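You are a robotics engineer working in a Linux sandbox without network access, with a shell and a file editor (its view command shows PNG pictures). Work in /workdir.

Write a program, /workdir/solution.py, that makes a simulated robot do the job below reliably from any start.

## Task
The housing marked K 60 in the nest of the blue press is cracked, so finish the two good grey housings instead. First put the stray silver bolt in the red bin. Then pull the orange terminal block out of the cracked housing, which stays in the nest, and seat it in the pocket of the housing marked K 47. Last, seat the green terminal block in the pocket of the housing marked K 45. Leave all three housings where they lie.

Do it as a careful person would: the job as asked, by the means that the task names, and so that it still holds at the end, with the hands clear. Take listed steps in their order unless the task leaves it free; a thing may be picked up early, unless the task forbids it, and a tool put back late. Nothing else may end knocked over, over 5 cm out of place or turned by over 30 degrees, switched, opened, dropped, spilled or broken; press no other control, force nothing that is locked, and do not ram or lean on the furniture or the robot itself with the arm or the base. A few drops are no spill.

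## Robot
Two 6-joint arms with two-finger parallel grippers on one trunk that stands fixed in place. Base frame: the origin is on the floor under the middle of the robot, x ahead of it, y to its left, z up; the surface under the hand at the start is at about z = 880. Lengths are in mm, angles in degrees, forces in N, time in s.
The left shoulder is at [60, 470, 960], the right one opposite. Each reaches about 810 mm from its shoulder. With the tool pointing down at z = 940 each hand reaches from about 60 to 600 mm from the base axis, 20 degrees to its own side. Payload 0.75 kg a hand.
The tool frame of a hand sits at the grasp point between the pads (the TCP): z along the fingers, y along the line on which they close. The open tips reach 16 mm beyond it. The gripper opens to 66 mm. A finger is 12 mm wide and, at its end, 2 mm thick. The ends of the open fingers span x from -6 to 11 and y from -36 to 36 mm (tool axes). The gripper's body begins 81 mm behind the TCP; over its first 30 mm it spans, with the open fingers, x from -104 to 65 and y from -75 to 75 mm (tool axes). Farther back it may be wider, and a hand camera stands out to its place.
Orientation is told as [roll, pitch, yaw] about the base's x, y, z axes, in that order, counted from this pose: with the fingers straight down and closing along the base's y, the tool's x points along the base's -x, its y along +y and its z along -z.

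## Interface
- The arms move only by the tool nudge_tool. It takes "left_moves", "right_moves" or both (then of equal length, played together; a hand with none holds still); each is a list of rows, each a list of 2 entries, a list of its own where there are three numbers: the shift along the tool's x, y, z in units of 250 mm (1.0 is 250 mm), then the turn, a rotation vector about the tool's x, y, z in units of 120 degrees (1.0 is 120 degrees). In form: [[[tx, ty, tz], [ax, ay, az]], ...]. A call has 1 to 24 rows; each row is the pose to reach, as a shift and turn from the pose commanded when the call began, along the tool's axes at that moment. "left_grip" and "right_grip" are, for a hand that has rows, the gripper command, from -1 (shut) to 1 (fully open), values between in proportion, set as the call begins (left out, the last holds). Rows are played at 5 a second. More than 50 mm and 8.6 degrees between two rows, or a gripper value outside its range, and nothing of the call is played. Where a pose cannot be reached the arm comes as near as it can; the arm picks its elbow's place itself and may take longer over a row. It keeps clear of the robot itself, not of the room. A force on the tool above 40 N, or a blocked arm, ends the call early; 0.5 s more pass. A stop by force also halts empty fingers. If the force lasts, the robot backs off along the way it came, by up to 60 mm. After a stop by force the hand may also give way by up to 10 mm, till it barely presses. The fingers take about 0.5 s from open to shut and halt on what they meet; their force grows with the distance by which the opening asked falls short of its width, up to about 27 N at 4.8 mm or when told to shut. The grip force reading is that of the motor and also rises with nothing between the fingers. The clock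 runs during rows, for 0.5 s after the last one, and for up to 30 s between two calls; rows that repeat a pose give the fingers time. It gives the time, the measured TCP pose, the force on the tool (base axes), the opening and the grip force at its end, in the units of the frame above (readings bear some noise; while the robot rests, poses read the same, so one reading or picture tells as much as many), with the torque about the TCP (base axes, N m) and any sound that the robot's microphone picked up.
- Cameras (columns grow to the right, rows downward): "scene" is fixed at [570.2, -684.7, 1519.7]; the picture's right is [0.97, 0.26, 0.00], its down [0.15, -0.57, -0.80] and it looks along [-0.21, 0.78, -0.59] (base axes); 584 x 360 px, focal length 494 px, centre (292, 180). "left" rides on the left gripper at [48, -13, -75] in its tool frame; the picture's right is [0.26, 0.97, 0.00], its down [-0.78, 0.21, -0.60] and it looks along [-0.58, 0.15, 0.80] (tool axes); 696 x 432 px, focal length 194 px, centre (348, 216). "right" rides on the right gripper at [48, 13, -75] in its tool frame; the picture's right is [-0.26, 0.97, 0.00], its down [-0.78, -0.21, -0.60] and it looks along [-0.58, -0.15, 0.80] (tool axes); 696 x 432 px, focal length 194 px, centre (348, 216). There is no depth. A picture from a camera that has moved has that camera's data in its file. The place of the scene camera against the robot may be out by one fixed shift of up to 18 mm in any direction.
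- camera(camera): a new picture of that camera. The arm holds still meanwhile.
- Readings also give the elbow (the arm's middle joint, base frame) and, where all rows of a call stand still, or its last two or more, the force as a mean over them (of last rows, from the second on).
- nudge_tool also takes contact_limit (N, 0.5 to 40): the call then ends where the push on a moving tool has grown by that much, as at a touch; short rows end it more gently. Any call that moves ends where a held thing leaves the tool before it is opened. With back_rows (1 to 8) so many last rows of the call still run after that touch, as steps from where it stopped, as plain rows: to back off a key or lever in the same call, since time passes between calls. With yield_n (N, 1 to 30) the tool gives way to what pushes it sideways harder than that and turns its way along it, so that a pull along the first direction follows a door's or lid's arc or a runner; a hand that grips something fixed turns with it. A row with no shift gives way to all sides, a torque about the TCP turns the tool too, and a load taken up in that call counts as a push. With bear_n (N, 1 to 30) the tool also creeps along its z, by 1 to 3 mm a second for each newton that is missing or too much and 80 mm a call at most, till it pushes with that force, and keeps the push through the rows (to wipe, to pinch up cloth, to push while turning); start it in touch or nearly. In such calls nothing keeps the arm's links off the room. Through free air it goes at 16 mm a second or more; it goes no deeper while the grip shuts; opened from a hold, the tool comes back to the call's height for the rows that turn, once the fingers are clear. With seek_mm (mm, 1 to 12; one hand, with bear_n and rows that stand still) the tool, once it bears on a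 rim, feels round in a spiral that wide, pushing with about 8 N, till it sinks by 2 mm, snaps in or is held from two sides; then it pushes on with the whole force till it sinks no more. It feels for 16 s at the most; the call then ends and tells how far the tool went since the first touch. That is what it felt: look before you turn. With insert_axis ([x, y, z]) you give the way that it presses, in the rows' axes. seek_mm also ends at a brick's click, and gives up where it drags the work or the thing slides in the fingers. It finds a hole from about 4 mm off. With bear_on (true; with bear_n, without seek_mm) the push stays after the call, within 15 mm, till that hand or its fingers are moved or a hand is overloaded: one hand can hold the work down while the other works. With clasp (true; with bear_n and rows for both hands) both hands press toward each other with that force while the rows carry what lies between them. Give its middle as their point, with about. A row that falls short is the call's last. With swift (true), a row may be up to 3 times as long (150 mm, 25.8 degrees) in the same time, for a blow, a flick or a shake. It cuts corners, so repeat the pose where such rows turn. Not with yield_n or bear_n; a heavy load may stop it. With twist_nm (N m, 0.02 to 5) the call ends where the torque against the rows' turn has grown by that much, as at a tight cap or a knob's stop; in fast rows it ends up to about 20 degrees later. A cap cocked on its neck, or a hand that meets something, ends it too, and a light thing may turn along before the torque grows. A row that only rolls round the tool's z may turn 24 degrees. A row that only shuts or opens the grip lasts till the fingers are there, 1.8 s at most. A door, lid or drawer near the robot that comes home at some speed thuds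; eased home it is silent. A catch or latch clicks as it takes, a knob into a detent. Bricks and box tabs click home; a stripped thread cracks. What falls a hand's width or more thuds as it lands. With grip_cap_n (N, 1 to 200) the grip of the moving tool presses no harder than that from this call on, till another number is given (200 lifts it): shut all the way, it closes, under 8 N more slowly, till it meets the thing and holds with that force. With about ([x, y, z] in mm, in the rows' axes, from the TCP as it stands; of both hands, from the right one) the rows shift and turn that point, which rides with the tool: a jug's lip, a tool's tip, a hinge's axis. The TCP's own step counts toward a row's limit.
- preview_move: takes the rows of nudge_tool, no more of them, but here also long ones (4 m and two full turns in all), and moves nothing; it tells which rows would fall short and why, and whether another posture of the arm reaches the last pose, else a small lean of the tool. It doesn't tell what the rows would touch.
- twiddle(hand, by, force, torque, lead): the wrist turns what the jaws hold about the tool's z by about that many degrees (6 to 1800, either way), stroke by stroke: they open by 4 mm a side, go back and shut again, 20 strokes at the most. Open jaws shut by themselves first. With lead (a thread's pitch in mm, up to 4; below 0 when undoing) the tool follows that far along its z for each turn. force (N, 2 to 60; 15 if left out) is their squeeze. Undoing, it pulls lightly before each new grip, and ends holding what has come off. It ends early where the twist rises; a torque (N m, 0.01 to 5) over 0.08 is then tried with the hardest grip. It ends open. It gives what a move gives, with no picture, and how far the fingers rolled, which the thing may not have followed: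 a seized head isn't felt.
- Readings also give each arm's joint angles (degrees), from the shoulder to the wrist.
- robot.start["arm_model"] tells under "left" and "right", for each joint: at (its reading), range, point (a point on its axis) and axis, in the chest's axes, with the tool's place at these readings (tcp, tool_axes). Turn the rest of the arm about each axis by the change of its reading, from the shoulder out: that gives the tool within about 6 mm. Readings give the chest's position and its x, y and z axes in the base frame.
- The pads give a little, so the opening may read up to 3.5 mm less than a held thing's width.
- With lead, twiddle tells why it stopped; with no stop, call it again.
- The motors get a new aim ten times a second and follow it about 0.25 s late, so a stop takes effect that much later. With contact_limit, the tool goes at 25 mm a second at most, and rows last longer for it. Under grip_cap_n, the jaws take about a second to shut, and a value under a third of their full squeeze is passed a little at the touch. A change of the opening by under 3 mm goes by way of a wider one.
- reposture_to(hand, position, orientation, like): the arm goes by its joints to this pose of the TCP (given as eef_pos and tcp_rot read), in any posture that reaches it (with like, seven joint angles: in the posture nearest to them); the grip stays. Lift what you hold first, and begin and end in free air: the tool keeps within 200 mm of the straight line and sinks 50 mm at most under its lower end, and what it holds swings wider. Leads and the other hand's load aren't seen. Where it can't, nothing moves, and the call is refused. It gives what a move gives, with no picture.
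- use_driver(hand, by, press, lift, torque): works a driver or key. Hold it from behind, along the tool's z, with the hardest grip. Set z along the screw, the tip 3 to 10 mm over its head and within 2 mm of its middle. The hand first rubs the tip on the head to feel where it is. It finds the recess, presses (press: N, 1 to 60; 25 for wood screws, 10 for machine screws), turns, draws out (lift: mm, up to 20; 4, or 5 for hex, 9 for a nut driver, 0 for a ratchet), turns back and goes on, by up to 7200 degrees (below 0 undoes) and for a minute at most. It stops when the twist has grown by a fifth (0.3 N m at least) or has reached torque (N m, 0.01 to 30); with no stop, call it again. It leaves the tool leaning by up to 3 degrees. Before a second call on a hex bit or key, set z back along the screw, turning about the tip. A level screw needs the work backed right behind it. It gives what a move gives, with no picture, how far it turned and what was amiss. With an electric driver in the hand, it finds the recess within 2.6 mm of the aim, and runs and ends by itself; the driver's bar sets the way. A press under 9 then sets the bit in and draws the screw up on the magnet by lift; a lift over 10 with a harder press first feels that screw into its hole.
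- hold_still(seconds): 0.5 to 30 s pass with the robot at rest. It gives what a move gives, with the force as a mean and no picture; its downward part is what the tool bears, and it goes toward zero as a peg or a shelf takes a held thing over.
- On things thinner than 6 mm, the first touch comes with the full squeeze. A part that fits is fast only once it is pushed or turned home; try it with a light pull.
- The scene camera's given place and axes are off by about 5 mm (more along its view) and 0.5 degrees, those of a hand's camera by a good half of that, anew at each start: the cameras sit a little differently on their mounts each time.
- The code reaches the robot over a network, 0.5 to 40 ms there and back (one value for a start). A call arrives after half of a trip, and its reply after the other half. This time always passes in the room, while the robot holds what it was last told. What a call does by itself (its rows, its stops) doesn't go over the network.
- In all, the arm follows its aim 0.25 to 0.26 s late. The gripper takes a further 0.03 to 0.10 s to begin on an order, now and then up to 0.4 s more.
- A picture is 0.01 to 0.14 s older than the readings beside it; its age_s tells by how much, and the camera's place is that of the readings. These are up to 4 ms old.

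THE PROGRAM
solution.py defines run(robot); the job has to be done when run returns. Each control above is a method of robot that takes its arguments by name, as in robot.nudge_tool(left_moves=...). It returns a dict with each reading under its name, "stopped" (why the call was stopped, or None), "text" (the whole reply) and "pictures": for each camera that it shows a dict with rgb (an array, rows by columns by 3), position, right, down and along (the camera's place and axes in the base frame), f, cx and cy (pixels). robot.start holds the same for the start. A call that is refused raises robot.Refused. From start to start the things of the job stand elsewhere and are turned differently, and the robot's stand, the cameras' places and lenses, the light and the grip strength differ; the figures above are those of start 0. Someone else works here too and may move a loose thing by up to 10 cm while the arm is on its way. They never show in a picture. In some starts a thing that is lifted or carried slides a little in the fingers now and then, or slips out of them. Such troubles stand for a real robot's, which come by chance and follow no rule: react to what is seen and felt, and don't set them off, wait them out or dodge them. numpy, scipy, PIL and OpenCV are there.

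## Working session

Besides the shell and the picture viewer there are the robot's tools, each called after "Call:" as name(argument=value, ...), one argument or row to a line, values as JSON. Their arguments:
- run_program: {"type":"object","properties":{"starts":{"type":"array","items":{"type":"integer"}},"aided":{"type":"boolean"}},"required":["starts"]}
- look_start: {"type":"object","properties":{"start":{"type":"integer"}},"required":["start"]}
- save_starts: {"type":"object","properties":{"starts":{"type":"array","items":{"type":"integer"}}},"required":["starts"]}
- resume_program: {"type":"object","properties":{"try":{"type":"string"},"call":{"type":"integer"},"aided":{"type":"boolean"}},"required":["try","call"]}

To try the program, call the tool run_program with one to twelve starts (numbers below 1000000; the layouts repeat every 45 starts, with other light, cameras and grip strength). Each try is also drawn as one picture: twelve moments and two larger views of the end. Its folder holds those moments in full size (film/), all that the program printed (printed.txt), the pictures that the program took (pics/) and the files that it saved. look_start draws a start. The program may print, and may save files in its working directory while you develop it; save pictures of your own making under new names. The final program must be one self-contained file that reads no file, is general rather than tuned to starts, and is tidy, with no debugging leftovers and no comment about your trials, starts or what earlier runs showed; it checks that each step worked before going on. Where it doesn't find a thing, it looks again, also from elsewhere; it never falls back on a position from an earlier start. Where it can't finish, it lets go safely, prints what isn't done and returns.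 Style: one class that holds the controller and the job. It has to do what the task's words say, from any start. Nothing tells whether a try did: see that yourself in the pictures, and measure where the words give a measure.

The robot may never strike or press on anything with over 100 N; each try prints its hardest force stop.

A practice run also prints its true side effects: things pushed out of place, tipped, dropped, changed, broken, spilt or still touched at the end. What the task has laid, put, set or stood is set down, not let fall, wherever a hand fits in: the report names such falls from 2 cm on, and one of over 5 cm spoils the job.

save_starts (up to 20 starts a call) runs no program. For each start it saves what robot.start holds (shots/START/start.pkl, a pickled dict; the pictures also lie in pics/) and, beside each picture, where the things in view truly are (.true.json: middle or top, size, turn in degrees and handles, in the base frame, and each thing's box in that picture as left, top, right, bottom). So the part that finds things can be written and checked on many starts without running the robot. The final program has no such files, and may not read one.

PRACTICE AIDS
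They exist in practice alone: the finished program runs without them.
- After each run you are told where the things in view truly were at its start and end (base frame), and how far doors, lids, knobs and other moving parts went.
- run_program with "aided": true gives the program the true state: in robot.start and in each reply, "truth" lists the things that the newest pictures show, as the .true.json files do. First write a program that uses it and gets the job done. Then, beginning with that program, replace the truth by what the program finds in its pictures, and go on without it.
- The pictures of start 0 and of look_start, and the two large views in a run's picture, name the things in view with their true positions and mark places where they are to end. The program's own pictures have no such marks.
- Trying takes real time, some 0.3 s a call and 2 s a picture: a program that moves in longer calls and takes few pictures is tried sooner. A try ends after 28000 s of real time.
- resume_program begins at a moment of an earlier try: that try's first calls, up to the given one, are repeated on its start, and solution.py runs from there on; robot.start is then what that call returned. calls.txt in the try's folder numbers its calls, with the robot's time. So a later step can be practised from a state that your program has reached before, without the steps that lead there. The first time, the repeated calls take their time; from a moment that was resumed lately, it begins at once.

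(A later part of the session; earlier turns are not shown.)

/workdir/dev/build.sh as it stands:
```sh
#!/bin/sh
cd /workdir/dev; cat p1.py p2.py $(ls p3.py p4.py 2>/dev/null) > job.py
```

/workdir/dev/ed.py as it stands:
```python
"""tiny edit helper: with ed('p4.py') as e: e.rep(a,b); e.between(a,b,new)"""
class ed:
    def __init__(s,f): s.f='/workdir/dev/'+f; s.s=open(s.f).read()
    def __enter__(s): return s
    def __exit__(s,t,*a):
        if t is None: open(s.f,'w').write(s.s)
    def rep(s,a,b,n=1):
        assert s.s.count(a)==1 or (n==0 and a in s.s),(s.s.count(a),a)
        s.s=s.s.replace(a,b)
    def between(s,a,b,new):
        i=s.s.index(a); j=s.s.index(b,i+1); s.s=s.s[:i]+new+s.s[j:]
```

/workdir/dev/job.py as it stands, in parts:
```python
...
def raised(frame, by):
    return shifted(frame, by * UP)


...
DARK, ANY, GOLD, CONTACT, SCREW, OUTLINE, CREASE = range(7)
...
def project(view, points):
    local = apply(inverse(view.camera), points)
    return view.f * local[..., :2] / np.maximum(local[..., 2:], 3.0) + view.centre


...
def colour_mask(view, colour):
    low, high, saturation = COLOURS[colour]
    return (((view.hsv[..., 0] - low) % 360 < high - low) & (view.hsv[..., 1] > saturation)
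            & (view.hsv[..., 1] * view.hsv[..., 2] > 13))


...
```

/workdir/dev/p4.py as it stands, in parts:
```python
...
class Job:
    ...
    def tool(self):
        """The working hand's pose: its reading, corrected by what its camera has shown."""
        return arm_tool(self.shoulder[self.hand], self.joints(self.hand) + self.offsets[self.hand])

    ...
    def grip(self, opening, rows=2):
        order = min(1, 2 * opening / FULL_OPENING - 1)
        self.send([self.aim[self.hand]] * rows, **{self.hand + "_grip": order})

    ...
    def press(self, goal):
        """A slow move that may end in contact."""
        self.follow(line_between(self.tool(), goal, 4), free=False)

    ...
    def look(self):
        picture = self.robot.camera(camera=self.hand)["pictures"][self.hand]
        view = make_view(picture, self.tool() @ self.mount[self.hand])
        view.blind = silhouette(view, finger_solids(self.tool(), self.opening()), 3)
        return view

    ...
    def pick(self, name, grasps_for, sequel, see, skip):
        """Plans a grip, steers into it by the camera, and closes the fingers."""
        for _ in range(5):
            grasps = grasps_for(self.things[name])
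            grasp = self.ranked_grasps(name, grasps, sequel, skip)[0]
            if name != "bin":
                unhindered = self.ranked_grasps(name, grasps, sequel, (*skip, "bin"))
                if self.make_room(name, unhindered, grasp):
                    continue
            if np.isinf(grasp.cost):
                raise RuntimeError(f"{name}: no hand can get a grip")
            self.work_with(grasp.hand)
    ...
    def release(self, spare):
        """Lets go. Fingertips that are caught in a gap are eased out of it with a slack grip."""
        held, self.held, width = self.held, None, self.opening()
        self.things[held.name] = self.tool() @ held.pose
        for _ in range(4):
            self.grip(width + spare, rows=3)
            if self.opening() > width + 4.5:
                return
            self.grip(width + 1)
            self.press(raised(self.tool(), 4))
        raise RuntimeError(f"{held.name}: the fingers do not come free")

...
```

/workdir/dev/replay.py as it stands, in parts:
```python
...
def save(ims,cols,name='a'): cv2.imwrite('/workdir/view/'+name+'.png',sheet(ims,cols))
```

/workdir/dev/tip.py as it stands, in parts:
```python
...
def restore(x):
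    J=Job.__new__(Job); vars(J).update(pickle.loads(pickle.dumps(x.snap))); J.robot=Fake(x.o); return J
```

```bash
cd /workdir/dev; PYTHONPATH=. python - <<'E'
from ed import ed
with ed('p4.py') as e:
    e.rep("""        for _ in range(4):
            self.grip(width + spare, rows=3)""","""        for _ in range(5):
            self.grip(width + spare, rows=3)""")
    e.rep("self.press(raised(self.tool(), 4))","self.press(raised(self.tool(), 6))")
E
sh build.sh; sed -n 1,420p p2.py
```

```text
# ------------------------------------------------------------------------------------ vision

# For each colour: hue from, hue to and least saturation, and its direction in RGB.
COLOURS = {"red": (-14, 7, 0.38), "orange": (8, 23, 0.42),
           "green": (95, 165, 0.26), "blue": (205, 232, 0.26)}
TINTS = {"red": (1, -0.5, -0.5), "orange": (1, -0.2, -0.8), "green": (-0.5, 1, -0.5)}


def hsv_of(rgb):
    return cv2.cvtColor(cv2.GaussianBlur(rgb, (0, 0), 0.6), cv2.COLOR_RGB2HSV)


def make_view(picture, camera):
    """A picture, balanced so that the bench (not the floor) is grey, with its camera's pose."""
    rgb = picture["rgb"].astype(np.float32)
    pixels = rgb[::4, ::4].reshape(-1, 3)
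    peak = pixels.max(axis=1)
    grey = pixels[(np.ptp(pixels, axis=1) < 0.2 * peak) & (peak > 100) & (peak < 252)]
    if len(grey) > 100:
        coolness = grey[:, 2] / grey[:, 0]
        rgb *= 185 / np.median(grey[coolness > np.percentile(coolness, 80) - 0.09], axis=0)
    return SimpleNamespace(rgb=rgb, hsv=hsv_of(rgb), camera=camera, f=picture["f"],
                           centre=np.array([picture["cx"], picture["cy"]]) - 0.5,
                           blind=np.zeros(rgb.shape[:2], bool))


def camera_pose(picture):
    axes = np.stack([picture["right"], picture["down"], picture["along"]], axis=1)
    return pose(picture["position"], Rotation.from_matrix(axes).as_matrix())


def project(view, points):
    local = apply(inverse(view.camera), points)
    return view.f * local[..., :2] / np.maximum(local[..., 2:], 3.0) + view.centre


def on_plane(view, pixel, z):
    """Where a pixel's ray meets the level plane z; far away for a ray that does not sink."""
    ray = view.camera[:3, :3] @ np.r_[(pixel - view.centre) / view.f, 1]
    return view.camera[:3, 3] + ray * (z - view.camera[2, 3]) / min(ray[2], -1e-3)


def in_sight(view, pixels, margin=3):
    height, width = view.blind.shape
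    u, v = np.round(pixels[..., 0]).astype(int), np.round(pixels[..., 1]).astype(int)
    inside = (u >= margin) & (u < width - margin) & (v >= margin) & (v < height - margin)
    return inside & ~view.blind[np.clip(v, 0, height - 1), np.clip(u, 0, width - 1)]


def sample(image, pixels, interpolation=cv2.INTER_LINEAR):
    pixels = np.clip(pixels, -10, 4000).astype(np.float32)
    return cv2.remap(image, pixels[..., 0], pixels[..., 1], interpolation,
                     borderMode=cv2.BORDER_REPLICATE)


def square(size):
    return np.ones((size, size), np.uint8)


def grown(mask, by):
    return cv2.dilate(np.uint8(mask), square(2 * by + 1)) > 0


def silhouette(view, solids, grow=0):
    """The pixels covered by convex solids, each given by its corners."""
    mask = np.zeros(view.blind.shape, np.uint8)
    for points in solids:
        depth = apply(inverse(view.camera), points)[:, 2] - 3.0
        ahead = depth > 0
        if ahead.any():
            cuts = [a + (b - a) * da / (da - db) for a, da in zip(points[ahead], depth[ahead])
                    for b, db in zip(points[~ahead], depth[~ahead])]
            pixels = project(view, np.vstack([points[ahead]] + cuts))
            cv2.fillConvexPoly(mask, cv2.convexHull(np.int32(np.round(pixels * 4))), 1, shift=2)
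    return grown(mask, grow)


def hiding(view, mask):
    """The same view, blind to the pixels of a mask."""
    return SimpleNamespace(**{**vars(view), "blind": mask})


def finger_solids(tool, opening):
    sections = [[corners((x0, opening / 2 + y0, z), (x1, opening / 2 + y1, z))[::2] * (1, side, 1)
                 for z, x0, x1, y0, y1 in FINGER] for side in (1, -1)]
    return [apply(tool, np.vstack(pair)) for finger in sections for pair in zip(finger, finger[1:])]


def colour_mask(view, colour):
    low, high, saturation = COLOURS[colour]
    return (((view.hsv[..., 0] - low) % 360 < high - low) & (view.hsv[..., 1] > saturation)
            & (view.hsv[..., 1] * view.hsv[..., 2] > 13))


def without_red(view, colour, by_bin):
    """The same view with the bin turned grey, and its red glow taken off a block of a colour."""
    red, green, blue = cv2.split(view.rgb)
    glowing = by_bin & (grown(colour_mask(view, "red"), 1) | (red < 110))
    own_red = blue + 4.3 * np.maximum(green - blue - 1, 0) if colour == "orange" else blue
    rgb = cv2.merge([np.where(glowing, np.minimum(red, own_red), red), green, blue])
    hsv = view.hsv if colour == "orange" else hsv_of(rgb)
    return SimpleNamespace(**{**vars(view), "rgb": rgb, "hsv": hsv})


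def coloured(view):
    """The pixels of all larger things that are not grey."""
    return grown(cv2.morphologyEx(np.uint8(view.hsv[..., 1] > 0.24), cv2.MORPH_OPEN, square(9)), 2)


def colour_blobs(view, colour, z):
    """Patches of a colour, largest first, with their place and width if they lie at height z."""
    mask = (colour_mask(view, colour) & ~view.blind).astype(np.uint8)
    mask = cv2.morphologyEx(mask, cv2.MORPH_CLOSE, square(3))
    mask = cv2.morphologyEx(mask, cv2.MORPH_OPEN, square(3))
    _, labels, stats, middles = cv2.connectedComponentsWithStats(mask)
    blobs = []
    for i in 1 + np.argsort(-stats[1:, cv2.CC_STAT_AREA])[:12]:
        area = stats[i, cv2.CC_STAT_AREA]
        place = on_plane(view, middles[i], z)
        local = apply(inverse(view.camera), place)
        if area >= 16 and local[2] > 0:
            width = np.sqrt(area * unit(local)[2]) * local[2] / view.f
            blobs.append(SimpleNamespace(mask=labels == i, place=place, width=width))
    return blobs


def visible_edges(view, frame, edges):
    """The edge samples that face the camera, their pixels and their normals in the picture."""
    toward_eye = apply(inverse(frame), view.camera[:3, 3]) - edges[:, :3]
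    facing, other_facing = (np.sum(unit(toward_eye) * edges[:, k:k + 3], axis=1) for k in (6, 9))
    front, crease = facing > 0, np.minimum(facing, other_facing) > 0.2
    edges = np.c_[edges[:, :12], np.where(crease, CREASE, edges[:, 12])]
    shown = np.where(np.isin(edges[:, 12], MARKINGS), facing > 0.2,
                     crease | (front != (other_facing > 0)))
    at_rim = edges[:, :2] - toward_eye[:, :2] * edges[:, 2:3] / np.maximum(toward_eye[:, 2:], 1)
    shown &= (edges[:, 12] != GOLD) | np.all(np.abs(at_rim) < (17.5, 12.5), axis=1)
    pixels = project(view, apply(frame, edges[:, :3]))
    shown &= in_sight(view, pixels)
    edges, pixels = edges[shown], pixels[shown]
    forward = edges[:, 3:6] * np.where(front[shown], 0.1, -0.1)[:, None]
    along = unit(project(view, apply(frame, edges[:, :3] + forward)) - pixels)
    return edges, pixels, along[:, ::-1] * (-1, 1)


def edge_strength(left, right, kind, tint, fine=False):
    """How well the RGB on both sides of edge samples agrees with their kinds."""
    slope, tint, grey = right - left, np.float32(tint), np.full(3, 1 / 3, np.float32)
    contrast = np.sqrt(np.square(slope) @ grey)
    fading = 130 * (left @ tint / (left @ grey + 40) - right @ tint / (right @ grey + 40))
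    strengths = {DARK: slope @ grey,
                 GOLD: slope @ np.float32((-1, 0, 0.5)),
                 CONTACT: slope @ (np.float32((0.6, 0.7, -0.7)) - tint),
                 SCREW: np.maximum(slope @ grey, slope @ tint),
                 OUTLINE: np.minimum(contrast, fading) if fine else fading}
    return np.select([kind == key for key in strengths], list(strengths.values()), contrast)


def slide_onto_edges(view, frames, edges, reach, tint=(0, 0, 0)):
    """Slides rough poses by up to reach mm across the line of sight, and gives the best one."""
    best, best_score = frames[0], 0.0
    for frame in frames:
        shown, pixels, normals = visible_edges(view, frame, edges)
        if len(shown) < 8:
            continue
        per_pixel = max(apply(inverse(view.camera), frame[:3, 3])[2], 30) / view.f
        ticks = np.linspace(-1, 1, 21) * reach / per_pixel
        slides = np.array(list(product(ticks, ticks)))
        across = normals[:, None] * max(1.2, 0.7 * (ticks[1] - ticks[0]))
        left, right = (sample(view.rgb, pixels[:, None] + slides + k * across) for k in (-1, 1))
        strength = edge_strength(left, right, shown[:, 12:], tint)
        scores = np.sum(strength / (np.abs(strength) + 15), axis=0)
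        if scores.max() > best_score:
            best_score = scores.max()
            best = shifted(frame, view.camera[:3, :2] @ slides[scores.argmax()] * per_pixel)
    return best


def find_edges(view, frame, edges, reach, tint):
    """Looks for each visible edge sample within reach pixels of where the pose puts it."""
    edges, pixels, normals = visible_edges(view, frame, edges)
    if len(edges) < 8:
        return None
    step = 0.25 if reach < 5 else 0.75
    offsets = np.arange(-reach - 1, reach + 1.01, step)
    line = pixels[:, None] + normals[:, None] * offsets[:, None]
    along = normals[:, None, ::-1] * (1, -1)
    profile = sum(sample(view.rgb, line + k * along, cv2.INTER_CUBIC) for k in (-1, 0, 1)) / 3
    span = round(0.75 / step)
    left, right, offsets = profile[:, :-2 * span], profile[:, 2 * span:], offsets[span:-span]
    strength = edge_strength(left, right, edges[:, 12:], tint, fine=reach < 2.5)
    rows = np.arange(len(edges))
    best = 1 + np.argmax((strength * np.exp(-0.5 * (offsets / reach) ** 2))[:, 1:-1], axis=1)
    before, peak, after = (strength[rows, best + k] for k in (-1, 0, 1))
    vertex = np.clip((before - after) / (2 * (before + after) - 4 * peak - 1e-6), -1, 1)
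    bleeding_light = 0.19 * np.clip((right - left)[rows, best].mean(axis=1) / 25, -1, 1)
    offset = offsets[best] + step * vertex + bleeding_light
    found = (peak > 4) & (peak >= before) & (peak >= after)
    return SimpleNamespace(points=edges[:, :3], kinds=edges[:, 12], normals=normals,
                           pixels=pixels + normals * offset[:, None],
                           weights=found * np.clip(peak / 25, 0, 1))


def fit_edges(view, frame, edges, reaches, slack, tint=(0, 0, 0), expected=None):
    """Fits a pose to a picture; slack is how far its six freedoms may stray from expected.

    The fit tells the count and the share of the samples that lie on an edge, and how clearly the
    markings show (marks).
    """
    expected = frame if expected is None else expected
    stiffness = np.diag(1 / np.square(np.array(slack, float)))
    to_camera = inverse(view.camera)
    for reach in reaches:
        seen = find_edges(view, frame, edges, reach, tint)
        if seen is None:
            return SimpleNamespace(pose=frame, share=0.0, count=0, marks=0.0)
        noise = 0.2 * reach
        for _ in range(4):
            world = apply(frame, seen.points)
            local = apply(to_camera, world)
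            depth = np.maximum(local[:, 2:], 3.0)
            misses = np.sum((project(view, world) - seen.pixels) * seen.normals, axis=1)
            inward = -np.sum(seen.normals * local[:, :2] / depth, axis=1)
            by_shift = view.f / depth * np.c_[seen.normals, inward] @ to_camera[:3, :3]
            jacobian = np.c_[by_shift, np.radians(np.cross(world - frame[:3, 3], by_shift))]
            weights = seen.weights / (noise ** 2 + misses ** 2)
            normal = jacobian.T @ (weights[:, None] * jacobian) + stiffness
            pull = jacobian.T @ (weights * misses) + stiffness @ twist_between(expected, frame)
            frame = nudged(frame, -np.linalg.solve(normal, pull))
    marks, telling = np.isin(seen.kinds, MARKINGS), seen.kinds != CREASE
    good = (seen.weights > 0) & (np.abs(misses) < 0.7) & telling
    return SimpleNamespace(pose=frame, share=good.sum() / max(1, telling.sum()), count=good.sum(),
                           marks=np.sum((good * seen.weights)[marks]) - 0.3 * marks.sum())


def overlap(view, mask, solids):
    drawn = silhouette(view, solids) & ~view.blind
    return np.count_nonzero(drawn & mask) / max(1, np.count_nonzero(drawn | mask))


def match_boxes(view, mask, boxes, guesses):
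    """The level pose at which boxes best cover a mask, and how well they do."""
    def misfit(frame):
        return -overlap(view, mask, solids_at(frame, boxes))

    def moved(frame, by):
        return nudged(frame, np.r_[by[:2], 0, 0, 0, by[2]])

    results = []
    for guess in sorted(guesses, key=misfit)[:3]:
        best = minimize(lambda by: misfit(moved(guess, by)), np.zeros(3), method="Nelder-Mead",
                        options={"initial_simplex": np.vstack([np.zeros(3), np.diag([20, 20, 10])]),
                                 "xatol": 1.0, "fatol": 0.002, "maxfev": 120})
        results.append((moved(guess, best.x), -best.fun))
    return max(results, key=lambda result: result[1])


def on_bench(place):
    return 170 < place[0] < 780 and abs(place[1]) < 600


def search_places(near):
    """Places all over the bench, the nearest first."""
    places = combinations((330, 520), (-330, -160, 0, 160, 330), [BENCH + 15]).T
    return sorted(places, key=lambda place: np.linalg.norm(place - near))


def find_press(view):
    """The pose of the housing in the nest, from the blue press and the orange block it holds."""
    blue = colour_mask(view, "blue") & ~view.blind
    results = []
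    for blob in colour_blobs(view, "orange", BENCH + NEST_RIM_HEIGHT + 9):
        if on_bench(blob.place) and 10 < blob.width < 55:
            near = silhouette(view, [blob.place + corners((-190, -190, -60), (190, 190, 200))])
            guesses = [level(*blob.place[:2], BENCH + NEST_RIM_HEIGHT, yaw)
                       for yaw in range(0, 360, 3)]
            scores = [overlap(view, blue & near, solids_at(guess, PRESS_BLUE)) for guess in guesses]
            results.append((guesses[np.argmax(scores)], max(scores)))
    frame, score = max(results, key=lambda result: result[1], default=(None, 0))
    return frame if score > 0.3 else None


def find_bin(view):
    blobs = [b for b in colour_blobs(view, "red", BENCH + 40) if on_bench(b.place) and b.width > 90]
    if not blobs:
        return None
    guesses = [level(*blobs[0].place[:2], BENCH, yaw) for yaw in range(0, 90, 15)]
    frame, score = match_boxes(view, blobs[0].mask, [BIN_BOX], guesses)
    return fit_bin(view, frame, (20, 20, 0.1, 0.1, 0.1, 10)).pose if score > 0.7 else None


def fit_bin(view, frame, slack):
    first = float(np.clip(25 * view.f / np.linalg.norm(frame[:3, 3] - view.camera[:3, 3]), 14, 40))
    fit = fit_edges(view, frame, BIN_EDGES, (first, 0.7 * first, 8, 5, 3, 3), slack, TINTS["red"])
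    red = colour_mask(view, "red") & ~view.blind
    fit.cover = overlap(view, red, solids_at(fit.pose, [BIN_BOX]))
    fit.sure = fit.count >= 15 and fit.cover > max(0.6, 1.25 - fit.share)
    return fit


def top_view(view, frame, low, high, scale):
    """The grey picture of a rectangle in a frame's xy plane, and which parts of it are seen."""
    x, y = np.meshgrid(np.arange(low[0], high[0], scale), np.arange(low[1], high[1], scale))
    pixels = project(view, apply(frame, np.dstack([x, y, 0 * x])))
    return sample(view.rgb, pixels).min(axis=2), in_sight(view, pixels)


def draw_strokes(canvas, strokes, origin, scale, width, shade):
    for stroke in strokes:
        points = np.round((np.array(stroke) - origin) / scale).astype(np.int32)
        cv2.polylines(canvas, [points], False, shade, max(1, round(width / scale)))


def slopes(grey, valid):
    """The picture's gradients, with strong ones capped so that shapes count, not contrast."""
    grey = cv2.GaussianBlur(grey, (0, 0), 0.6)
    slope = np.dstack([cv2.Sobel(grey, cv2.CV_32F, 1, 0), cv2.Sobel(grey, cv2.CV_32F, 0, 1)]) / 8
    weight = cv2.erode(valid, square(3)) / (np.linalg.norm(slope, axis=2) + 20)
    return slope * weight[..., None]


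@lru_cache
def housing_templates(scale, radius):
    """The slopes in a sketch of a housing's top, centred on the pocket, at each of 48 headings."""
    fine = 0.5
    sketch, mask = np.zeros((2, round(2 * radius / fine), round(2 * radius / fine)), np.float32)
    sketch[:] = 160
    cv2.fillPoly(mask, [np.int32((np.array(HOUSING_OUTLINE) * 0.97 + radius) / fine)], 1)
    draw_strokes(sketch, [[(0, 14), (0, 28)], [(0, 46), (0, 51)]], -radius, fine, 9, 88)
    cv2.fillPoly(sketch, [np.int32((np.array(POCKET) + radius) / fine)], 64)
    draw_strokes(sketch, [[(-6, 0), (6, 0)]], -radius, fine, 17, 83)
    draw_strokes(sketch, [[hole, hole] for hole in HOUSING_HOLES], -radius, fine, 6.8, 70)
    draw_strokes(sketch, LETTER_K + DIGITS["4"], -radius, fine, 1.6, 48)
    draw_strokes(sketch, DIGITS["5"] + DIGITS["7"], -radius, fine, 1.6, 96)
    draw_strokes(sketch, [[(35, -11), (63, -11)]], -radius, fine, 4, 136)
    sketch = cv2.GaussianBlur(sketch, (0, 0), 1.3 / fine)
    size = round(2 * radius / scale)
    templates = []
    for yaw in np.arange(0, 360, 7.5):
        turn = spin((0, 0, yaw))[:2, :2] * fine / scale
        warp = np.c_[turn, radius / scale - turn @ np.full(2, radius / fine)]
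        turned, inside = (cv2.warpAffine(layer, warp, (size, size)) for layer in (sketch, mask))
        templates.append((yaw, slopes(turned, inside), inside))
    return templates


def housing_guesses(view, low, high, count):
    """The likeliest poses of housings whose pockets lie in a rectangle of the bench."""
    scale, radius, z = 2.0, 96.0, BENCH + RIM_HEIGHT
    grey, seen = top_view(hiding(view, view.blind | coloured(view)), level(0, 0, z),
                          np.subtract(low, radius), np.add(high, radius), scale / 2)
    grey, seen = (cv2.resize(np.float32(layer), None, fx=0.5, fy=0.5, interpolation=cv2.INTER_AREA)
                  for layer in (grey, seen))
    seen = np.float32(seen > 0.99)
    slope = slopes(grey, seen)
    energy = np.sum(slope ** 2, axis=2)

    def total(image, kernel):
        return cv2.matchTemplate(image, kernel, cv2.TM_CCORR)

    templates = housing_templates(scale, radius)
    scores = []
    for _, sketch, inside in templates:
        weight = np.sum(sketch ** 2, axis=2)
        spread = (total(energy, inside) + 6) * np.maximum(total(seen, weight), 0.7 * weight.sum())
        scores.append(total(slope, sketch) / np.sqrt(spread))
    best, heading = np.max(scores, axis=0), np.argmax(scores, axis=0)
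    guesses = []
    while len(guesses) < count and best.max() > 0.28:
        row, column = np.unravel_index(best.argmax(), best.shape)
        yaw = templates[heading[row, column]][0]
        guesses.append(level(low[0] + column * scale, low[1] + row * scale, z, yaw))
        cv2.circle(best, (int(column), int(row)), round(12 / scale), 0, -1)
    return guesses


def fit_housing(view, frame, edges=HOUSING_EDGES, tint=(0, 0, 0)):
    """The best fit from a rough pose, which is tried nearer and farther along the line of sight."""
    sight = unit(frame[:3, 3] - view.camera[:3, 3])
    fits = []
    for farther in (0, 9, -9):
        guesses = [nudged(frame, np.r_[farther * sight, 0, 0, yaw]) for yaw in (0, 4, -4)]
        guess = slide_onto_edges(view, guesses, edges, 11, tint)
        fits.append(fit_edges(view, guess, edges, (4, 3, 3, 2, 2), (10, 10, 10, 3, 3, 5), tint))
    return max(fits, key=lambda fit: fit.marks + fit.count / 3)


def find_housings(view):
    """The poses of the loose housings that a view shows."""
    found = []
    for guess in housing_guesses(view, (220, -520), (700, 480), 8):
        fit = fit_housing(view, guess)
        place = on_plane(view, project(view, fit.pose[:3, 3]), BENCH + RIM_HEIGHT)
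        frame = level(*place, yaw_of(fit.pose))
        if fit.marks > 45 and all(gap_between(frame, other)[0] > 40 for other in found):
            found.append(frame)
    return found


def read_label(view, frame):
    """'K 45' or 'K 47' by the last digit on a housing, or None where it cannot be told."""
    low, high, scale = np.array([57.3, -7.0]), np.array([67.5, 7.5]), 0.25
    grey, seen = top_view(view, frame @ level(0, 0, LABEL_HEIGHT), low - 0.75, high + 0.75, scale)
    scores = {}
    for digit in "57":
        sketch = np.ones(np.subtract(grey.shape, 6), np.float32)
        draw_strokes(sketch, DIGITS[digit], low, scale, 1.7, 0)
        sketch = cv2.GaussianBlur(sketch, (0, 0), 2.5)
        scores[digit] = cv2.matchTemplate(grey, sketch, cv2.TM_CCOEFF_NORMED).max()
    digit = max(scores, key=scores.get)
    clear = seen.mean() > 0.9 and scores[digit] > max(0.55, min(scores.values()) + 0.15)
    return "K 4" + digit if clear else None


def upper_side(block):
    """That one of RESTING_AXES which turns the same side of the block up."""
    return max(RESTING_AXES, key=lambda axes: (block[:3, :3] @ axes.T)[2, 2])


def fit_block(view, colour, frame, slack, expected=None):
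    """Fits a block's pose and rates it by edges, markings and colour; upright wins a tie."""
```

```bash
cd /workdir/dev; sed -n 420,500p p2.py; cat t53.py tip.py t52.py; grep -n "CONTACT" p1.py
```

```text
    """Fits a block's pose and rates it by edges, markings and colour; upright wins a tie."""
    fit = fit_edges(view, frame, BLOCK_EDGES, (6, 4, 3, 2, 2), slack, TINTS[colour], expected)
    solid = apply(fit.pose, BLOCK_CORNERS)
    near = silhouette(view, [solid], 8) & ~view.blind
    fit.cover = overlap(view, filled(colour_mask(view, colour) & near) & near, [solid])
    fit.score = fit.share + fit.cover + fit.marks / 60 - 0.08 * (fit.pose[2, 2] < 0.7)
    fit.sure = fit.share > 0.55 and fit.cover > 0.75
    return fit


def filled(mask):
    """The convex hull of a mask."""
    result = np.zeros(mask.shape, np.uint8)
    if mask.any():
        cv2.fillConvexPoly(result, cv2.convexHull(cv2.findNonZero(mask.astype(np.uint8))), 1)
    return result > 0


def cropped(view, mask, margin):
    """The part of a view around a mask, and that part of the mask."""
    x, y, width, height = cv2.boundingRect(mask.astype(np.uint8))
    left, top = max(0, x - margin), max(0, y - margin)
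    part = np.s_[top:y + height + margin, left:x + width + margin]
    crop = SimpleNamespace(rgb=view.rgb[part].copy(), hsv=view.hsv[part], blind=view.blind[part],
                           camera=view.camera, f=view.f, centre=view.centre - (left, top))
    return crop, mask[part]


def match_block(view, colour, mask, guesses, slack, count):
    """The best fit to a patch of colour among the count rough poses that best match its outline."""
    view, mask = cropped(view, mask, 45)
    ways = spin(np.outer(np.arange(0, 360, 15), UP))[:, :2, 0]
    pixels = np.argwhere(mask)[:, ::-1]
    outermost = pixels[(pixels @ ways.T).argmax(axis=0)]
    reach = np.sum(outermost * ways, axis=1) + 0.3
    trust = np.where(in_sight(hiding(view, grown(view.blind, 3)), outermost), 1, 0.15)
    solver = np.linalg.pinv(np.c_[ways, np.ones(len(ways))] * trust[:, None]) * trust
    for _ in range(3):
        local = apply(inverse(view.camera), guesses[:, :3, 3])
        misses = reach - (project(view, apply(guesses, BLOCK_CORNERS)) @ ways.T).max(axis=1)
        change = misses @ solver.T
        slide = change * (1, 1, 0) * local[:, 2:] / view.f
        nearer = np.clip(change[:, 2:] / reach.mean(), -0.06, 0.06)
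        guesses = shifted(guesses, (slide - nearer * local) @ view.camera[:3, :3].T)
    likeliest = guesses[np.argsort(np.abs(misses) @ trust)[:count]]
    fits = [fit_block(view, colour, guess, slack) for guess in likeliest]
    fits.sort(key=lambda fit: -fit.score)
    refits = [fit_block(view, colour, fit.pose, slack) for fit in fits[:3]]
    return max(fits[:1] + refits, key=lambda fit: fit.score)


def find_block(view, colour, blob):
    """The best fit of a block to a patch of its colour: flat on any side, or else aslant."""
    flat = spin(np.outer(np.arange(0, 360, 15), UP))[:, None] @ RESTING_AXES
    guesses = pose(blob.place, flat.reshape(-1, 3, 3))
    fit = match_block(view, colour, blob.mask, guesses, (10, 10, 10, 3, 3, 20), 40)
    if fit.sure and fit.share > 0.7 and fit.marks > 8:
        return fit
    guesses = pose(blob.place, Rotation.random(5000, random_state=0).as_matrix())
    aslant = match_block(view, colour, blob.mask, guesses, [15] * 6, 100)
    return aslant if aslant.score > fit.score else fit


def fit_held_block(view, colour, expected, tool, rim):
    """The best fit of a block that may have slid in the fingers; it is hidden below height rim."""
    solid = apply(expected, BLOCK_CORNERS)
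    proud = np.maximum(solid, (-np.inf, -np.inf, rim + 1.5))
    bare = hiding(view, grown(silhouette(view, [solid]) & ~silhouette(view, [proud]), 3))
    steady = fit_block(bare, colour, expected, (2, 2, 2, 0.7, 0.7, 3))
    loose = fit_block(bare, colour, expected, (3, 3, 3, 4, 4, 4))
    loose = fit_block(bare, colour, loose.pose, (3, 3, 3, 4, 4, 4))
    slid = loose.score > steady.score + 0.1 and loose.cover > steady.cover - 0.02
    fit = loose if slid else steady
    near = silhouette(view, [apply(expected, 1.6 * BLOCK_CORNERS)])
    if fit.score < 1.7 and (blobs := colour_blobs(hiding(view, ~near), colour, expected[2, 3])):
        turns = combinations(range(-24, 25, 8), range(-60, 61, 8), range(-24, 25, 8)).T
        guesses = nudged(expected, np.c_[0 * turns, turns @ tool[:3, :3].T])
        turned = match_block(bare, colour, blobs[0].mask, guesses, [8] * 6, 40)
        if turned.marks > 6 and turned.score > fit.score + 0.1:
            return turned
    return fit
"""regression: see_block afresh on high views, tracking as logged. usage: t53.py OUT [all]"""
from tip import *
import sys,os
from multiprocessing import Pool
from collections import defaultdict
def judge(B,T):
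    tilt=angle_between(B[:3,2],UP)
    ok=np.linalg.norm((B[:3,3]-T['centre'])*(1,1,2.2))<28 and abs(tilt-T['tilt'])<16
    if T['tilt']<45 or T['tilt']>135: ok=ok and abs((yaw_of(B)-T['yaw']+180)%360-180)<15
    return ok
def work(k):
    x=D[k]; r={}
    for mode in ('fresh','track'):
        if (not x.high) if mode=='fresh' else x.afresh: continue
        J=restore(x)
        if mode=='fresh': J.things[x.colour]=level(*x.T['centre'][:2],895)
        elif not judge(J.things[x.colour],x.T): continue
        s=J.see_block(J.look(),x.colour,mode=='fresh'); r[mode]=(bool(s),bool(judge(J.things[x.colour],x.T)))
    return r
if __name__=='__main__':
    cv2.setNumThreads(1)
    K=[k for k,x in enumerate(D) if x.T['tilt']>10 and (not x.binned or k%2) or k%4==0 or len(sys.argv)>2]
    res=dict(zip(K,Pool(2).map(work,K,4))); pickle.dump(res,open('/tmp/'+sys.argv[1],'wb'))
    G=defaultdict(list)
    for k,r in res.items():
        x=D[k]
        for m,v in r.items(): G[m,bool(x.binned),x.colour,0 if x.T['tilt']<10 else 45 if x.T['tilt']<75 else round(x.T['tilt']/90)*90].append(v)
    for g,v in sorted(G.items()):
        v=np.array(v); print(*g,'n',len(v),'right',(v[:,0]&v[:,1]).sum(),'WRONG',(v[:,0]&~v[:,1]).sum(),'unsure-right',(~v[:,0]&v[:,1]).sum())
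from replay import *
D=pickle.load(open('/workdir/dev/tipped.pkl','rb'))
def restore(x):
    J=Job.__new__(Job); vars(J).update(pickle.loads(pickle.dumps(x.snap))); J.robot=Fake(x.o); return J
from tip import *
ims=[]
for x in D:
    if x.T['tilt']<170 or x.binned: continue
    J=restore(x); v=J.look(); R=spin((0,0,x.T['yaw']))@spin((180,0,0))
    g=slide_onto_edges(v,[pose(x.T['centre'],R)],BLOCK_EDGES,16,TINTS[x.colour])
    f=fit_block(v,x.colour,g,(6,6,6,2,2,3)); f=fit_block(v,x.colour,f.pose,(6,6,6,2,2,3))
    print(x.run,x.i,x.high,f.pose[:3,3].round(),round(yaw_of(f.pose)-x.T['yaw']),'%.2f %d %d %.2f'%(f.share,f.count,f.marks,f.cover))
    if x.run=='031_start192' and x.i in(97,128,149,160) or x.run=='030_start154' and x.i in (47,51):
        c=project(v,f.pose[:3,3]); r=45 if x.high else 60
        ims.append(draw(v,[(f.pose,BLOCK_EDGES,(255,255,0))],(c[0]-r,c[1]-r,c[0]+r,c[1]+r),200/r,x.i))
save(ims,3)
182:DARK, ANY, GOLD, CONTACT, SCREW, OUTLINE, CREASE = range(7)
183:MARKINGS = (DARK, CONTACT, SCREW)
255:            samples += edge((*a, -top), (*b, -top), count, CONTACT, -UP)
```

```bash
cd /workdir/dev; sed -n 178,288p p1.py; OMP_NUM_THREADS=1 python t52.py
```

```text
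# Kinds of edge samples, by what lies on their left and right: dark and light, any contrast, gold
# and grey, gold and a colour, dark or shiny and a colour. The edges of a coloured solid are its
# outline where only one of their faces shows, and creases where both do.
DARK, ANY, GOLD, CONTACT, SCREW, OUTLINE, CREASE = range(7)
MARKINGS = (DARK, CONTACT, SCREW)


def edge(start, end, count, kind, face=UP, other_face=(0, 0, 0)):
    """Samples along an edge, each with its direction, the normals of its faces and its kind."""
    start, end = np.array(start, float), np.array(end, float)
    return [np.r_[start + (end - start) * (i + 1) / (count + 1), unit(end - start), face,
                  other_face, kind] for i in range(count)]


def edge_line(points, z, spacing, kind):
    return [sample for a, b in zip(points, points[1:]) for sample in
            edge((*a, z), (*b, z), max(1, int(np.linalg.norm(np.subtract(a, b)) / spacing)), kind)]


def edge_ring(x, y, z, radius, kind):
    return [np.r_[x + radius * np.cos(a), y + radius * np.sin(a), z, -np.sin(a), np.cos(a), 0, UP,
                  0, 0, 0, kind] for a in np.linspace(0, 2 * np.pi, 10, endpoint=False)]


def edge_prism(outline, bottom, top, spacing):
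    """The outline edges of an upright prism."""
    outline = np.array(outline, float)
    sides = np.roll(outline, -1, axis=0) - outline
    faces = np.c_[unit(sides)[:, ::-1] * (1, -1), np.zeros(len(sides))]
    samples = []
    for i, (a, b) in enumerate(zip(outline, outline + sides)):
        count = int(np.linalg.norm(b - a) / spacing)
        samples += edge((*a, top), (*b, top), count, OUTLINE, UP, faces[i])
        samples += edge((*a, bottom), (*b, bottom), count, OUTLINE, faces[i], -UP)
        samples += edge((*a, bottom), (*a, top), int((top - bottom) / spacing), OUTLINE,
                        faces[i - 1], faces[i])
    return samples


def housing_edges(cracked):
    samples = edge_line([(-4.5, 14.5)] + POCKET + [(4.5, 14.5)], 0, 2, DARK)
    for near, far in ((14.5, 31), (44, 51)):
        samples += edge_line([(4.5, near), (4.5, far)], 0, 2, DARK)
        samples += edge_line([(-4.5, far), (-4.5, near)], 0, 2, DARK)
    samples += edge_line([(4.5, 32.3), (-4.5, 32.3)], 1.9, 2.5, DARK)
    samples += edge_line([(-4.5, 41.9), (4.5, 41.9)], 1.9, 2.5, DARK)
    for x, y in HOUSING_HOLES:
        samples += edge_ring(x, y, 0, 3.4, DARK)
    for x in TERMINALS:
        strip = [(x - 1.2, -9.75), (x + 1.2, -9.75), (x + 1.2, 9.75), (x - 1.2, 9.75)]
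        samples += edge_line(strip + strip[:1], -11.45, 3.8, GOLD)
    for line in ([(-32, 47), (-32, -12), (-17, -27), (70, -27)], [(70, 51), (6, 51)],
                 [(-6, 51), (-28, 51)]):
        samples += edge_line(line, 0, 3.5, ANY)
    label = [(29.1, -17.95), (29.1, 7.95), (69.05, 7.95), (69.05, -17.95)]
    samples += edge_line(label + label[:1], LABEL_HEIGHT, 3, DARK)
    for a, b in map(np.array, LETTER_K + ([] if cracked else DIGITS["4"][:2])):
        side = unit(b - a)[::-1] * (0.95, -0.95)
        samples += edge_line([a + side, b + side], LABEL_HEIGHT, 2.5, DARK)
        samples += edge_line([b - side, a - side], LABEL_HEIGHT, 2.5, DARK)
    return np.array(samples)


def block_edges():
    top = BLOCK_HALF[2]
    samples = [s for s in edge_prism(BLOCK_OUTLINE, -top, top, 2.5)
               if s[1] > -5.7 or s[2] < top - 2.5]
    samples += edge((-18.5, -13, top - 3), (18.5, -13, top - 3), 6, OUTLINE, UP, (0, -1, 0))
    for x in TERMINALS:
        samples += edge_ring(x, 3.27, top, 3.08, SCREW)
        samples += edge_line([(x + 3, -5.67), (x - 3, -5.67)], top, 2, DARK)
        wire_hole = [(x - 2.4, 8.3), (x - 2.4, 2.6), (x + 2.4, 2.6), (x + 2.4, 8.3)]
        for (xa, za), (xb, zb) in zip(wire_hole, wire_hole[1:]):
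            samples += edge((xa, -13.1, za), (xb, -13.1, zb), 2, DARK, (0, -1, -0.3))
        contact = [(x - 2.25, -10.5), (x + 2.25, -10.5), (x + 2.25, 10.5), (x - 2.25, 10.5)]
        for a, b, count in zip(contact, contact[1:] + contact[:1], (1, 5, 1, 5)):
            samples += edge((*a, -top), (*b, -top), count, CONTACT, -UP)
    return np.array(samples)


def finger_edges(opening):
    samples = []
    for side in (1, -1):
        for a, b, count in (((-18.2, 4.17, -34), (-1.58, 0, 15.85), 16),
                            ((-1.58, 0, 15.85), (8.0, 0, 15.85), 4),
                            ((8.0, 1.41, 15.85), (16.7, 16.92, -24), 16)):
            ends = (np.array([a, b]) + (0, opening / 2, 0)) * (1, side, 1)
            samples += edge(*ends[::-side], count, DARK, (1, 0, 0))
    return np.array(samples)


def nest_edges():
    """The edges of the housing in the nest that its block cannot hide, with those of its sides."""
    samples = [s for s in housing_edges(cracked=True) if abs(s[0]) > 21 or s[1] < -16]
    for start, end in (((25, -23, 4), (72, -23, 4)), ((25, -23, 0), (72, -23, 0)),
                       ((-17, -27, -11.5), (68, -27, -11.5))):
        samples += edge(start, end, 12, ANY, (0, -1, 0))
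    return np.array(samples)


HOUSING_EDGES, NEST_EDGES, BLOCK_EDGES = housing_edges(cracked=False), nest_edges(), block_edges()
SEATED_EDGES = BLOCK_EDGES[BLOCK_EDGES[:, 2] > 1] + np.eye(13)[2] * SEATED[2, 3]
BIN_EDGES = np.array(edge_prism([(-91, -95), (91, -95), (95, -91), (95, 91), (91, 95), (-91, 95),
                                 (-95, 91), (-95, -91)], 0, BIN_HEIGHT, 5))

# A finger's cross sections: z, the span in x, and the span in y beyond half the opening.
FINGER = np.array([(16, -2, 8, 0, 2), (-24, -15, 20, 3, 17), (-45, -21, 27, 4, 23),
                   (-58, -22, 34, 4, 25), (-72, -20, 24, 2, 25)], float)


029_start140 124 False [185. -68. 901.] -2 0.59 75 8 0.98
029_start140 127 True [186. -69. 898.] -2 0.51 57 23 0.92
029_start144 131 True [ 289. -247.  894.] 1 0.81 103 25 0.91
029_start144 133 True [ 288. -247.  895.] 1 0.79 100 29 0.95
029_start144 136 False [ 287. -248.  894.] 1 0.82 97 29 0.95
029_start144 138 False [ 287. -248.  894.] 1 0.80 86 27 0.95
029_start144 140 False [ 287. -248.  893.] 1 0.83 86 22 0.96
029_start144 142 False [ 287. -248.  893.] 1 0.79 79 19 0.94
030_start154 42 True [571. -29. 893.] -1 0.88 98 29 0.94
030_start154 44 True [571. -31. 894.] -1 0.77 88 18 0.98
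030_start154 47 False [571. -31. 893.] -1 0.73 84 15 0.97
030_start154 49 False [556. -34. 905.] 3 0.26 29 -6 0.66
030_start154 51 False [569. -22. 893.] 1 0.30 31 -3 0.65
030_start154 53 False [561. -27. 894.] 3 0.36 21 0 0.76
030_start154 55 False [571. -31. 893.] -1 0.82 55 0 0.96
030_start160 67 True [ 485. -188.  891.] 0 0.42 53 6 0.76
030_start160 69 True [ 481. -179.  893.] 1 0.76 87 11 0.90
030_start160 71 True [ 486. -191.  899.] 1 0.62 69 20 0.64
030_start160 73 True [ 484. -177.  892.] 1 0.77 86 27 0.86
030_start160 75 True [ 484. -179.  893.] 2 0.80 92 28 0.90
030_start160 78 False [ 484. -179.  893.] 1 0.78 90 28 0.90
030_start160 80 False [ 484. -179.  893.] 1 0.77 89 26 0.89
030_start160 82 False [ 484. -179.  892.] 2 0.70 81 21 0.86
030_start160 84 False [ 484. -179.  892.] 1 0.70 80 20 0.82
031_start192 93 True [533.   4. 893.] -4 0.86 95 25 0.94
031_start192 97 True [538.  13. 891.] 1 0.46 59 -8 0.90
031_start192 100 True [539.  12. 893.] 0 0.67 85 25 0.89
031_start192 124 True [533.   1. 893.] -3 0.49 56 -14 0.97
031_start192 128 True [539.  11. 893.] 0 0.76 97 32 0.90
031_start192 131 True [539.  11. 893.] 0 0.71 90 27 0.90
031_start192 135 True [533.   4. 893.] -3 0.76 84 23 0.95
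031_start192 137 True [532.   1. 893.] -2 0.55 63 -12 0.96
031_start192 141 True [540.  12. 892.] 0 0.72 91 28 0.92
031_start192 143 True [539.  12. 893.] 0 0.76 97 30 0.89
031_start192 147 True [533.   4. 893.] -3 0.78 87 22 0.96
031_start192 149 True [532.   1. 893.] -3 0.46 53 -13 0.96
031_start192 151 True [533.   3. 893.] -3 0.80 89 26 0.95
031_start192 153 True [532.   1. 893.] -3 0.50 57 -12 0.96
031_start192 155 True [532.   3. 893.] -3 0.91 101 30 0.94
031_start192 157 True [532.   1. 893.] -3 0.53 61 -12 0.96
031_start192 160 False [532.   1. 894.] -2 0.57 65 -8 0.96
031_start192 162 False [532.   1. 893.] -2 0.70 80 0 0.97
031_start192 164 False [531.   0. 893.] -2 0.65 75 -1 0.96
031_start192 166 False [532.   0. 893.] -1 0.50 57 -6 0.96
```

View /workdir/view/a.png

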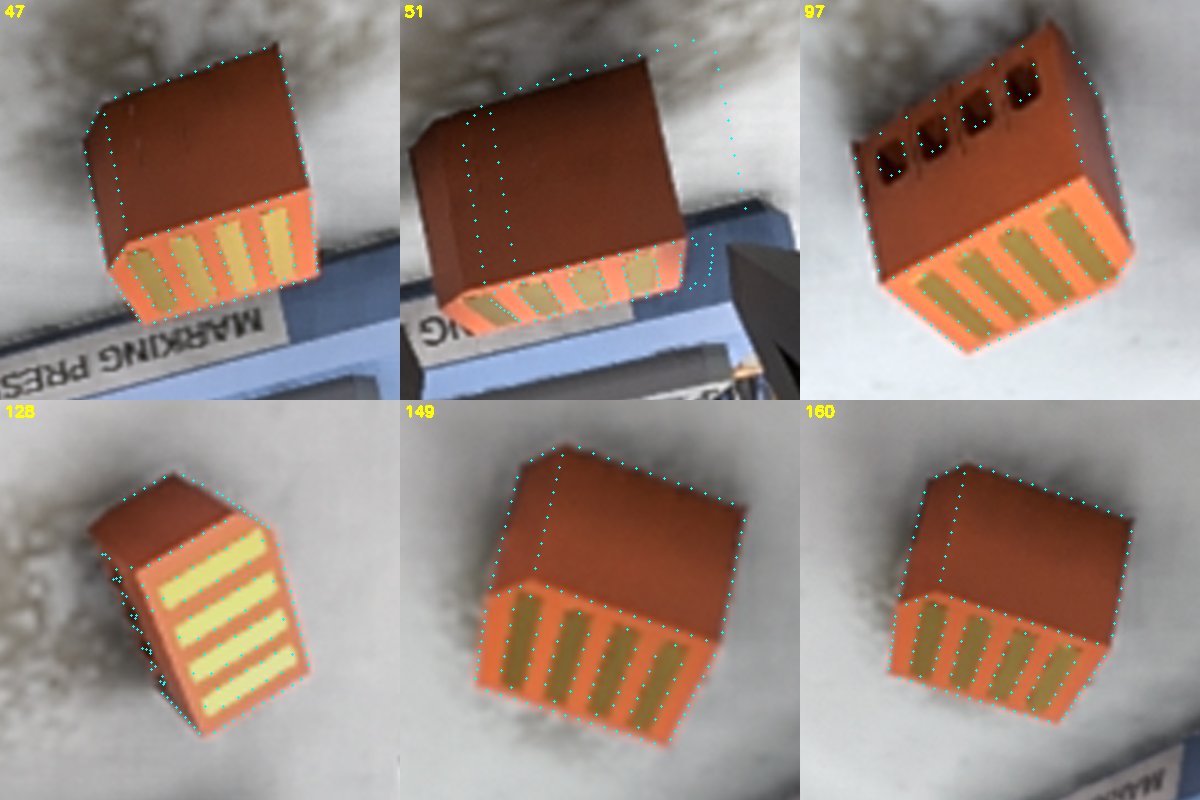

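```bash
cd /workdir/dev; cp job.py job_v6.py; PYTHONPATH=. python - <<'E'
from ed import ed
with ed('p2.py') as e:
    e.rep("""    strengths = {DARK: slope @ grey,
                 GOLD: slope @ np.float32((-1, 0, 0.5)),
                 CONTACT: slope @ (np.float32((0.6, 0.7, -0.7)) - tint),""","""    gilding = slope @ (np.float32((0.4, 0.5, -0.9)) - tint)
    strengths = {DARK: slope @ grey,
                 GOLD: slope @ np.float32((-1, 0, 0.5)),
                 CONTACT: np.clip(3 * gilding, -contrast, contrast),""")
E
sh build.sh; OMP_NUM_THREADS=1 python t52.py | awk '{print $1,$2,$(NF-3),$(NF-2),$(NF-1),$NF}' | column -c 200
```

```text
bash: column: command not found
```

```bash
cd /workdir/dev; OMP_NUM_THREADS=1 python t52.py | awk '{print $1,$2,$(NF-3),$(NF-2),$(NF-1),$NF}' | paste - - -; grep -n "colour_blobs(" job.py
```

```text
029_start140 124 0.58 74 9 0.98	029_start140 127 0.56 62 27 0.93	029_start144 131 0.74 94 12 0.91
029_start144 133 0.80 101 29 0.95	029_start144 136 0.84 99 29 0.96	029_start144 138 0.82 89 28 0.95
029_start144 140 0.84 87 26 0.95	029_start144 142 0.85 98 20 0.94	030_start154 42 0.86 96 30 0.94
030_start154 44 0.78 90 14 0.97	030_start154 47 0.73 84 10 0.97	030_start154 49 0.41 47 4 0.65
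030_start154 51 0.40 37 3 0.48	030_start154 53 0.78 52 0 0.97	030_start154 55 0.75 50 0 0.96
030_start160 67 0.35 45 9 0.67	030_start160 69 0.72 83 11 0.92	030_start160 71 0.51 57 18 0.64
030_start160 73 0.77 86 29 0.86	030_start160 75 0.85 98 33 0.90	030_start160 78 0.73 84 23 0.89
030_start160 80 0.70 81 17 0.89	030_start160 82 0.67 77 14 0.86	030_start160 84 0.63 72 8 0.83
031_start192 93 0.80 89 10 0.94	031_start192 97 0.80 101 36 0.90	031_start192 100 0.72 91 28 0.90
031_start192 124 0.82 94 24 0.97	031_start192 128 0.72 92 29 0.90	031_start192 131 0.76 96 22 0.90
031_start192 135 0.75 83 8 0.95	031_start192 137 0.89 102 29 0.95	031_start192 141 0.75 95 33 0.91
031_start192 143 0.73 93 27 0.89	031_start192 147 0.86 95 14 0.95	031_start192 149 0.85 98 26 0.96
031_start192 151 0.83 92 24 0.95	031_start192 153 0.81 93 27 0.96	031_start192 155 0.83 92 23 0.94
031_start192 157 0.78 90 21 0.96	031_start192 160 0.79 91 18 0.97	031_start192 162 0.83 95 11 0.97
031_start192 164 0.76 87 6 0.97	031_start192 166 0.72 83 14 0.97	
398:def colour_blobs(view, colour, z):
560:    for blob in colour_blobs(view, "orange", BENCH + NEST_RIM_HEIGHT + 9):
572:    blobs = [b for b in colour_blobs(view, "red", BENCH + 40) if on_bench(b.place) and b.width > 90]
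783:    if fit.score < 1.7 and (blobs := colour_blobs(hiding(view, ~near), colour, expected[2, 3])):
794:    return next((blob.place for blob in colour_blobs(view, colour, BENCH + 14)
1431:            for blob in colour_blobs(view, "orange", frame[2, 3] + 8)[:3]:
1447:        blobs = colour_blobs(view, colour, BENCH + 14)
```

```bash
cd /workdir/dev; cat > t54.py <<'E'
from tip import *
ims=[]
L=[x for x in D if x.T['tilt']>170 and x.high and not x.binned][::2][:12]
for x in L:
    J=restore(x); v=J.look()
    c=project(v,np.array(x.T['centre'])); r=50
    m=colour_mask(v,x.colour)
    g=((v.hsv[...,0]-8)%360<90)&(v.hsv[...,1]>0.25)
    im=np.clip(v.rgb,0,255).astype(np.uint8)
    ov=im.copy(); ov[g]=(0,0,255); ov[m]=(0,255,0)
    M=np.float32([[2,0,-2*(c[0]-r)],[0,2,-2*(c[1]-r)]])
    ims.append(np.hstack([cv2.warpAffine(a,M,(200,200),flags=cv2.INTER_NEAREST) for a in (im,ov)]))
from PIL import Image
Image.fromarray(np.vstack([np.hstack(ims[i:i+3]) for i in range(0,12,3)])).save('/workdir/view/a.png')
E
OMP_NUM_THREADS=1 python t54.py
```

```text
(no output)
```

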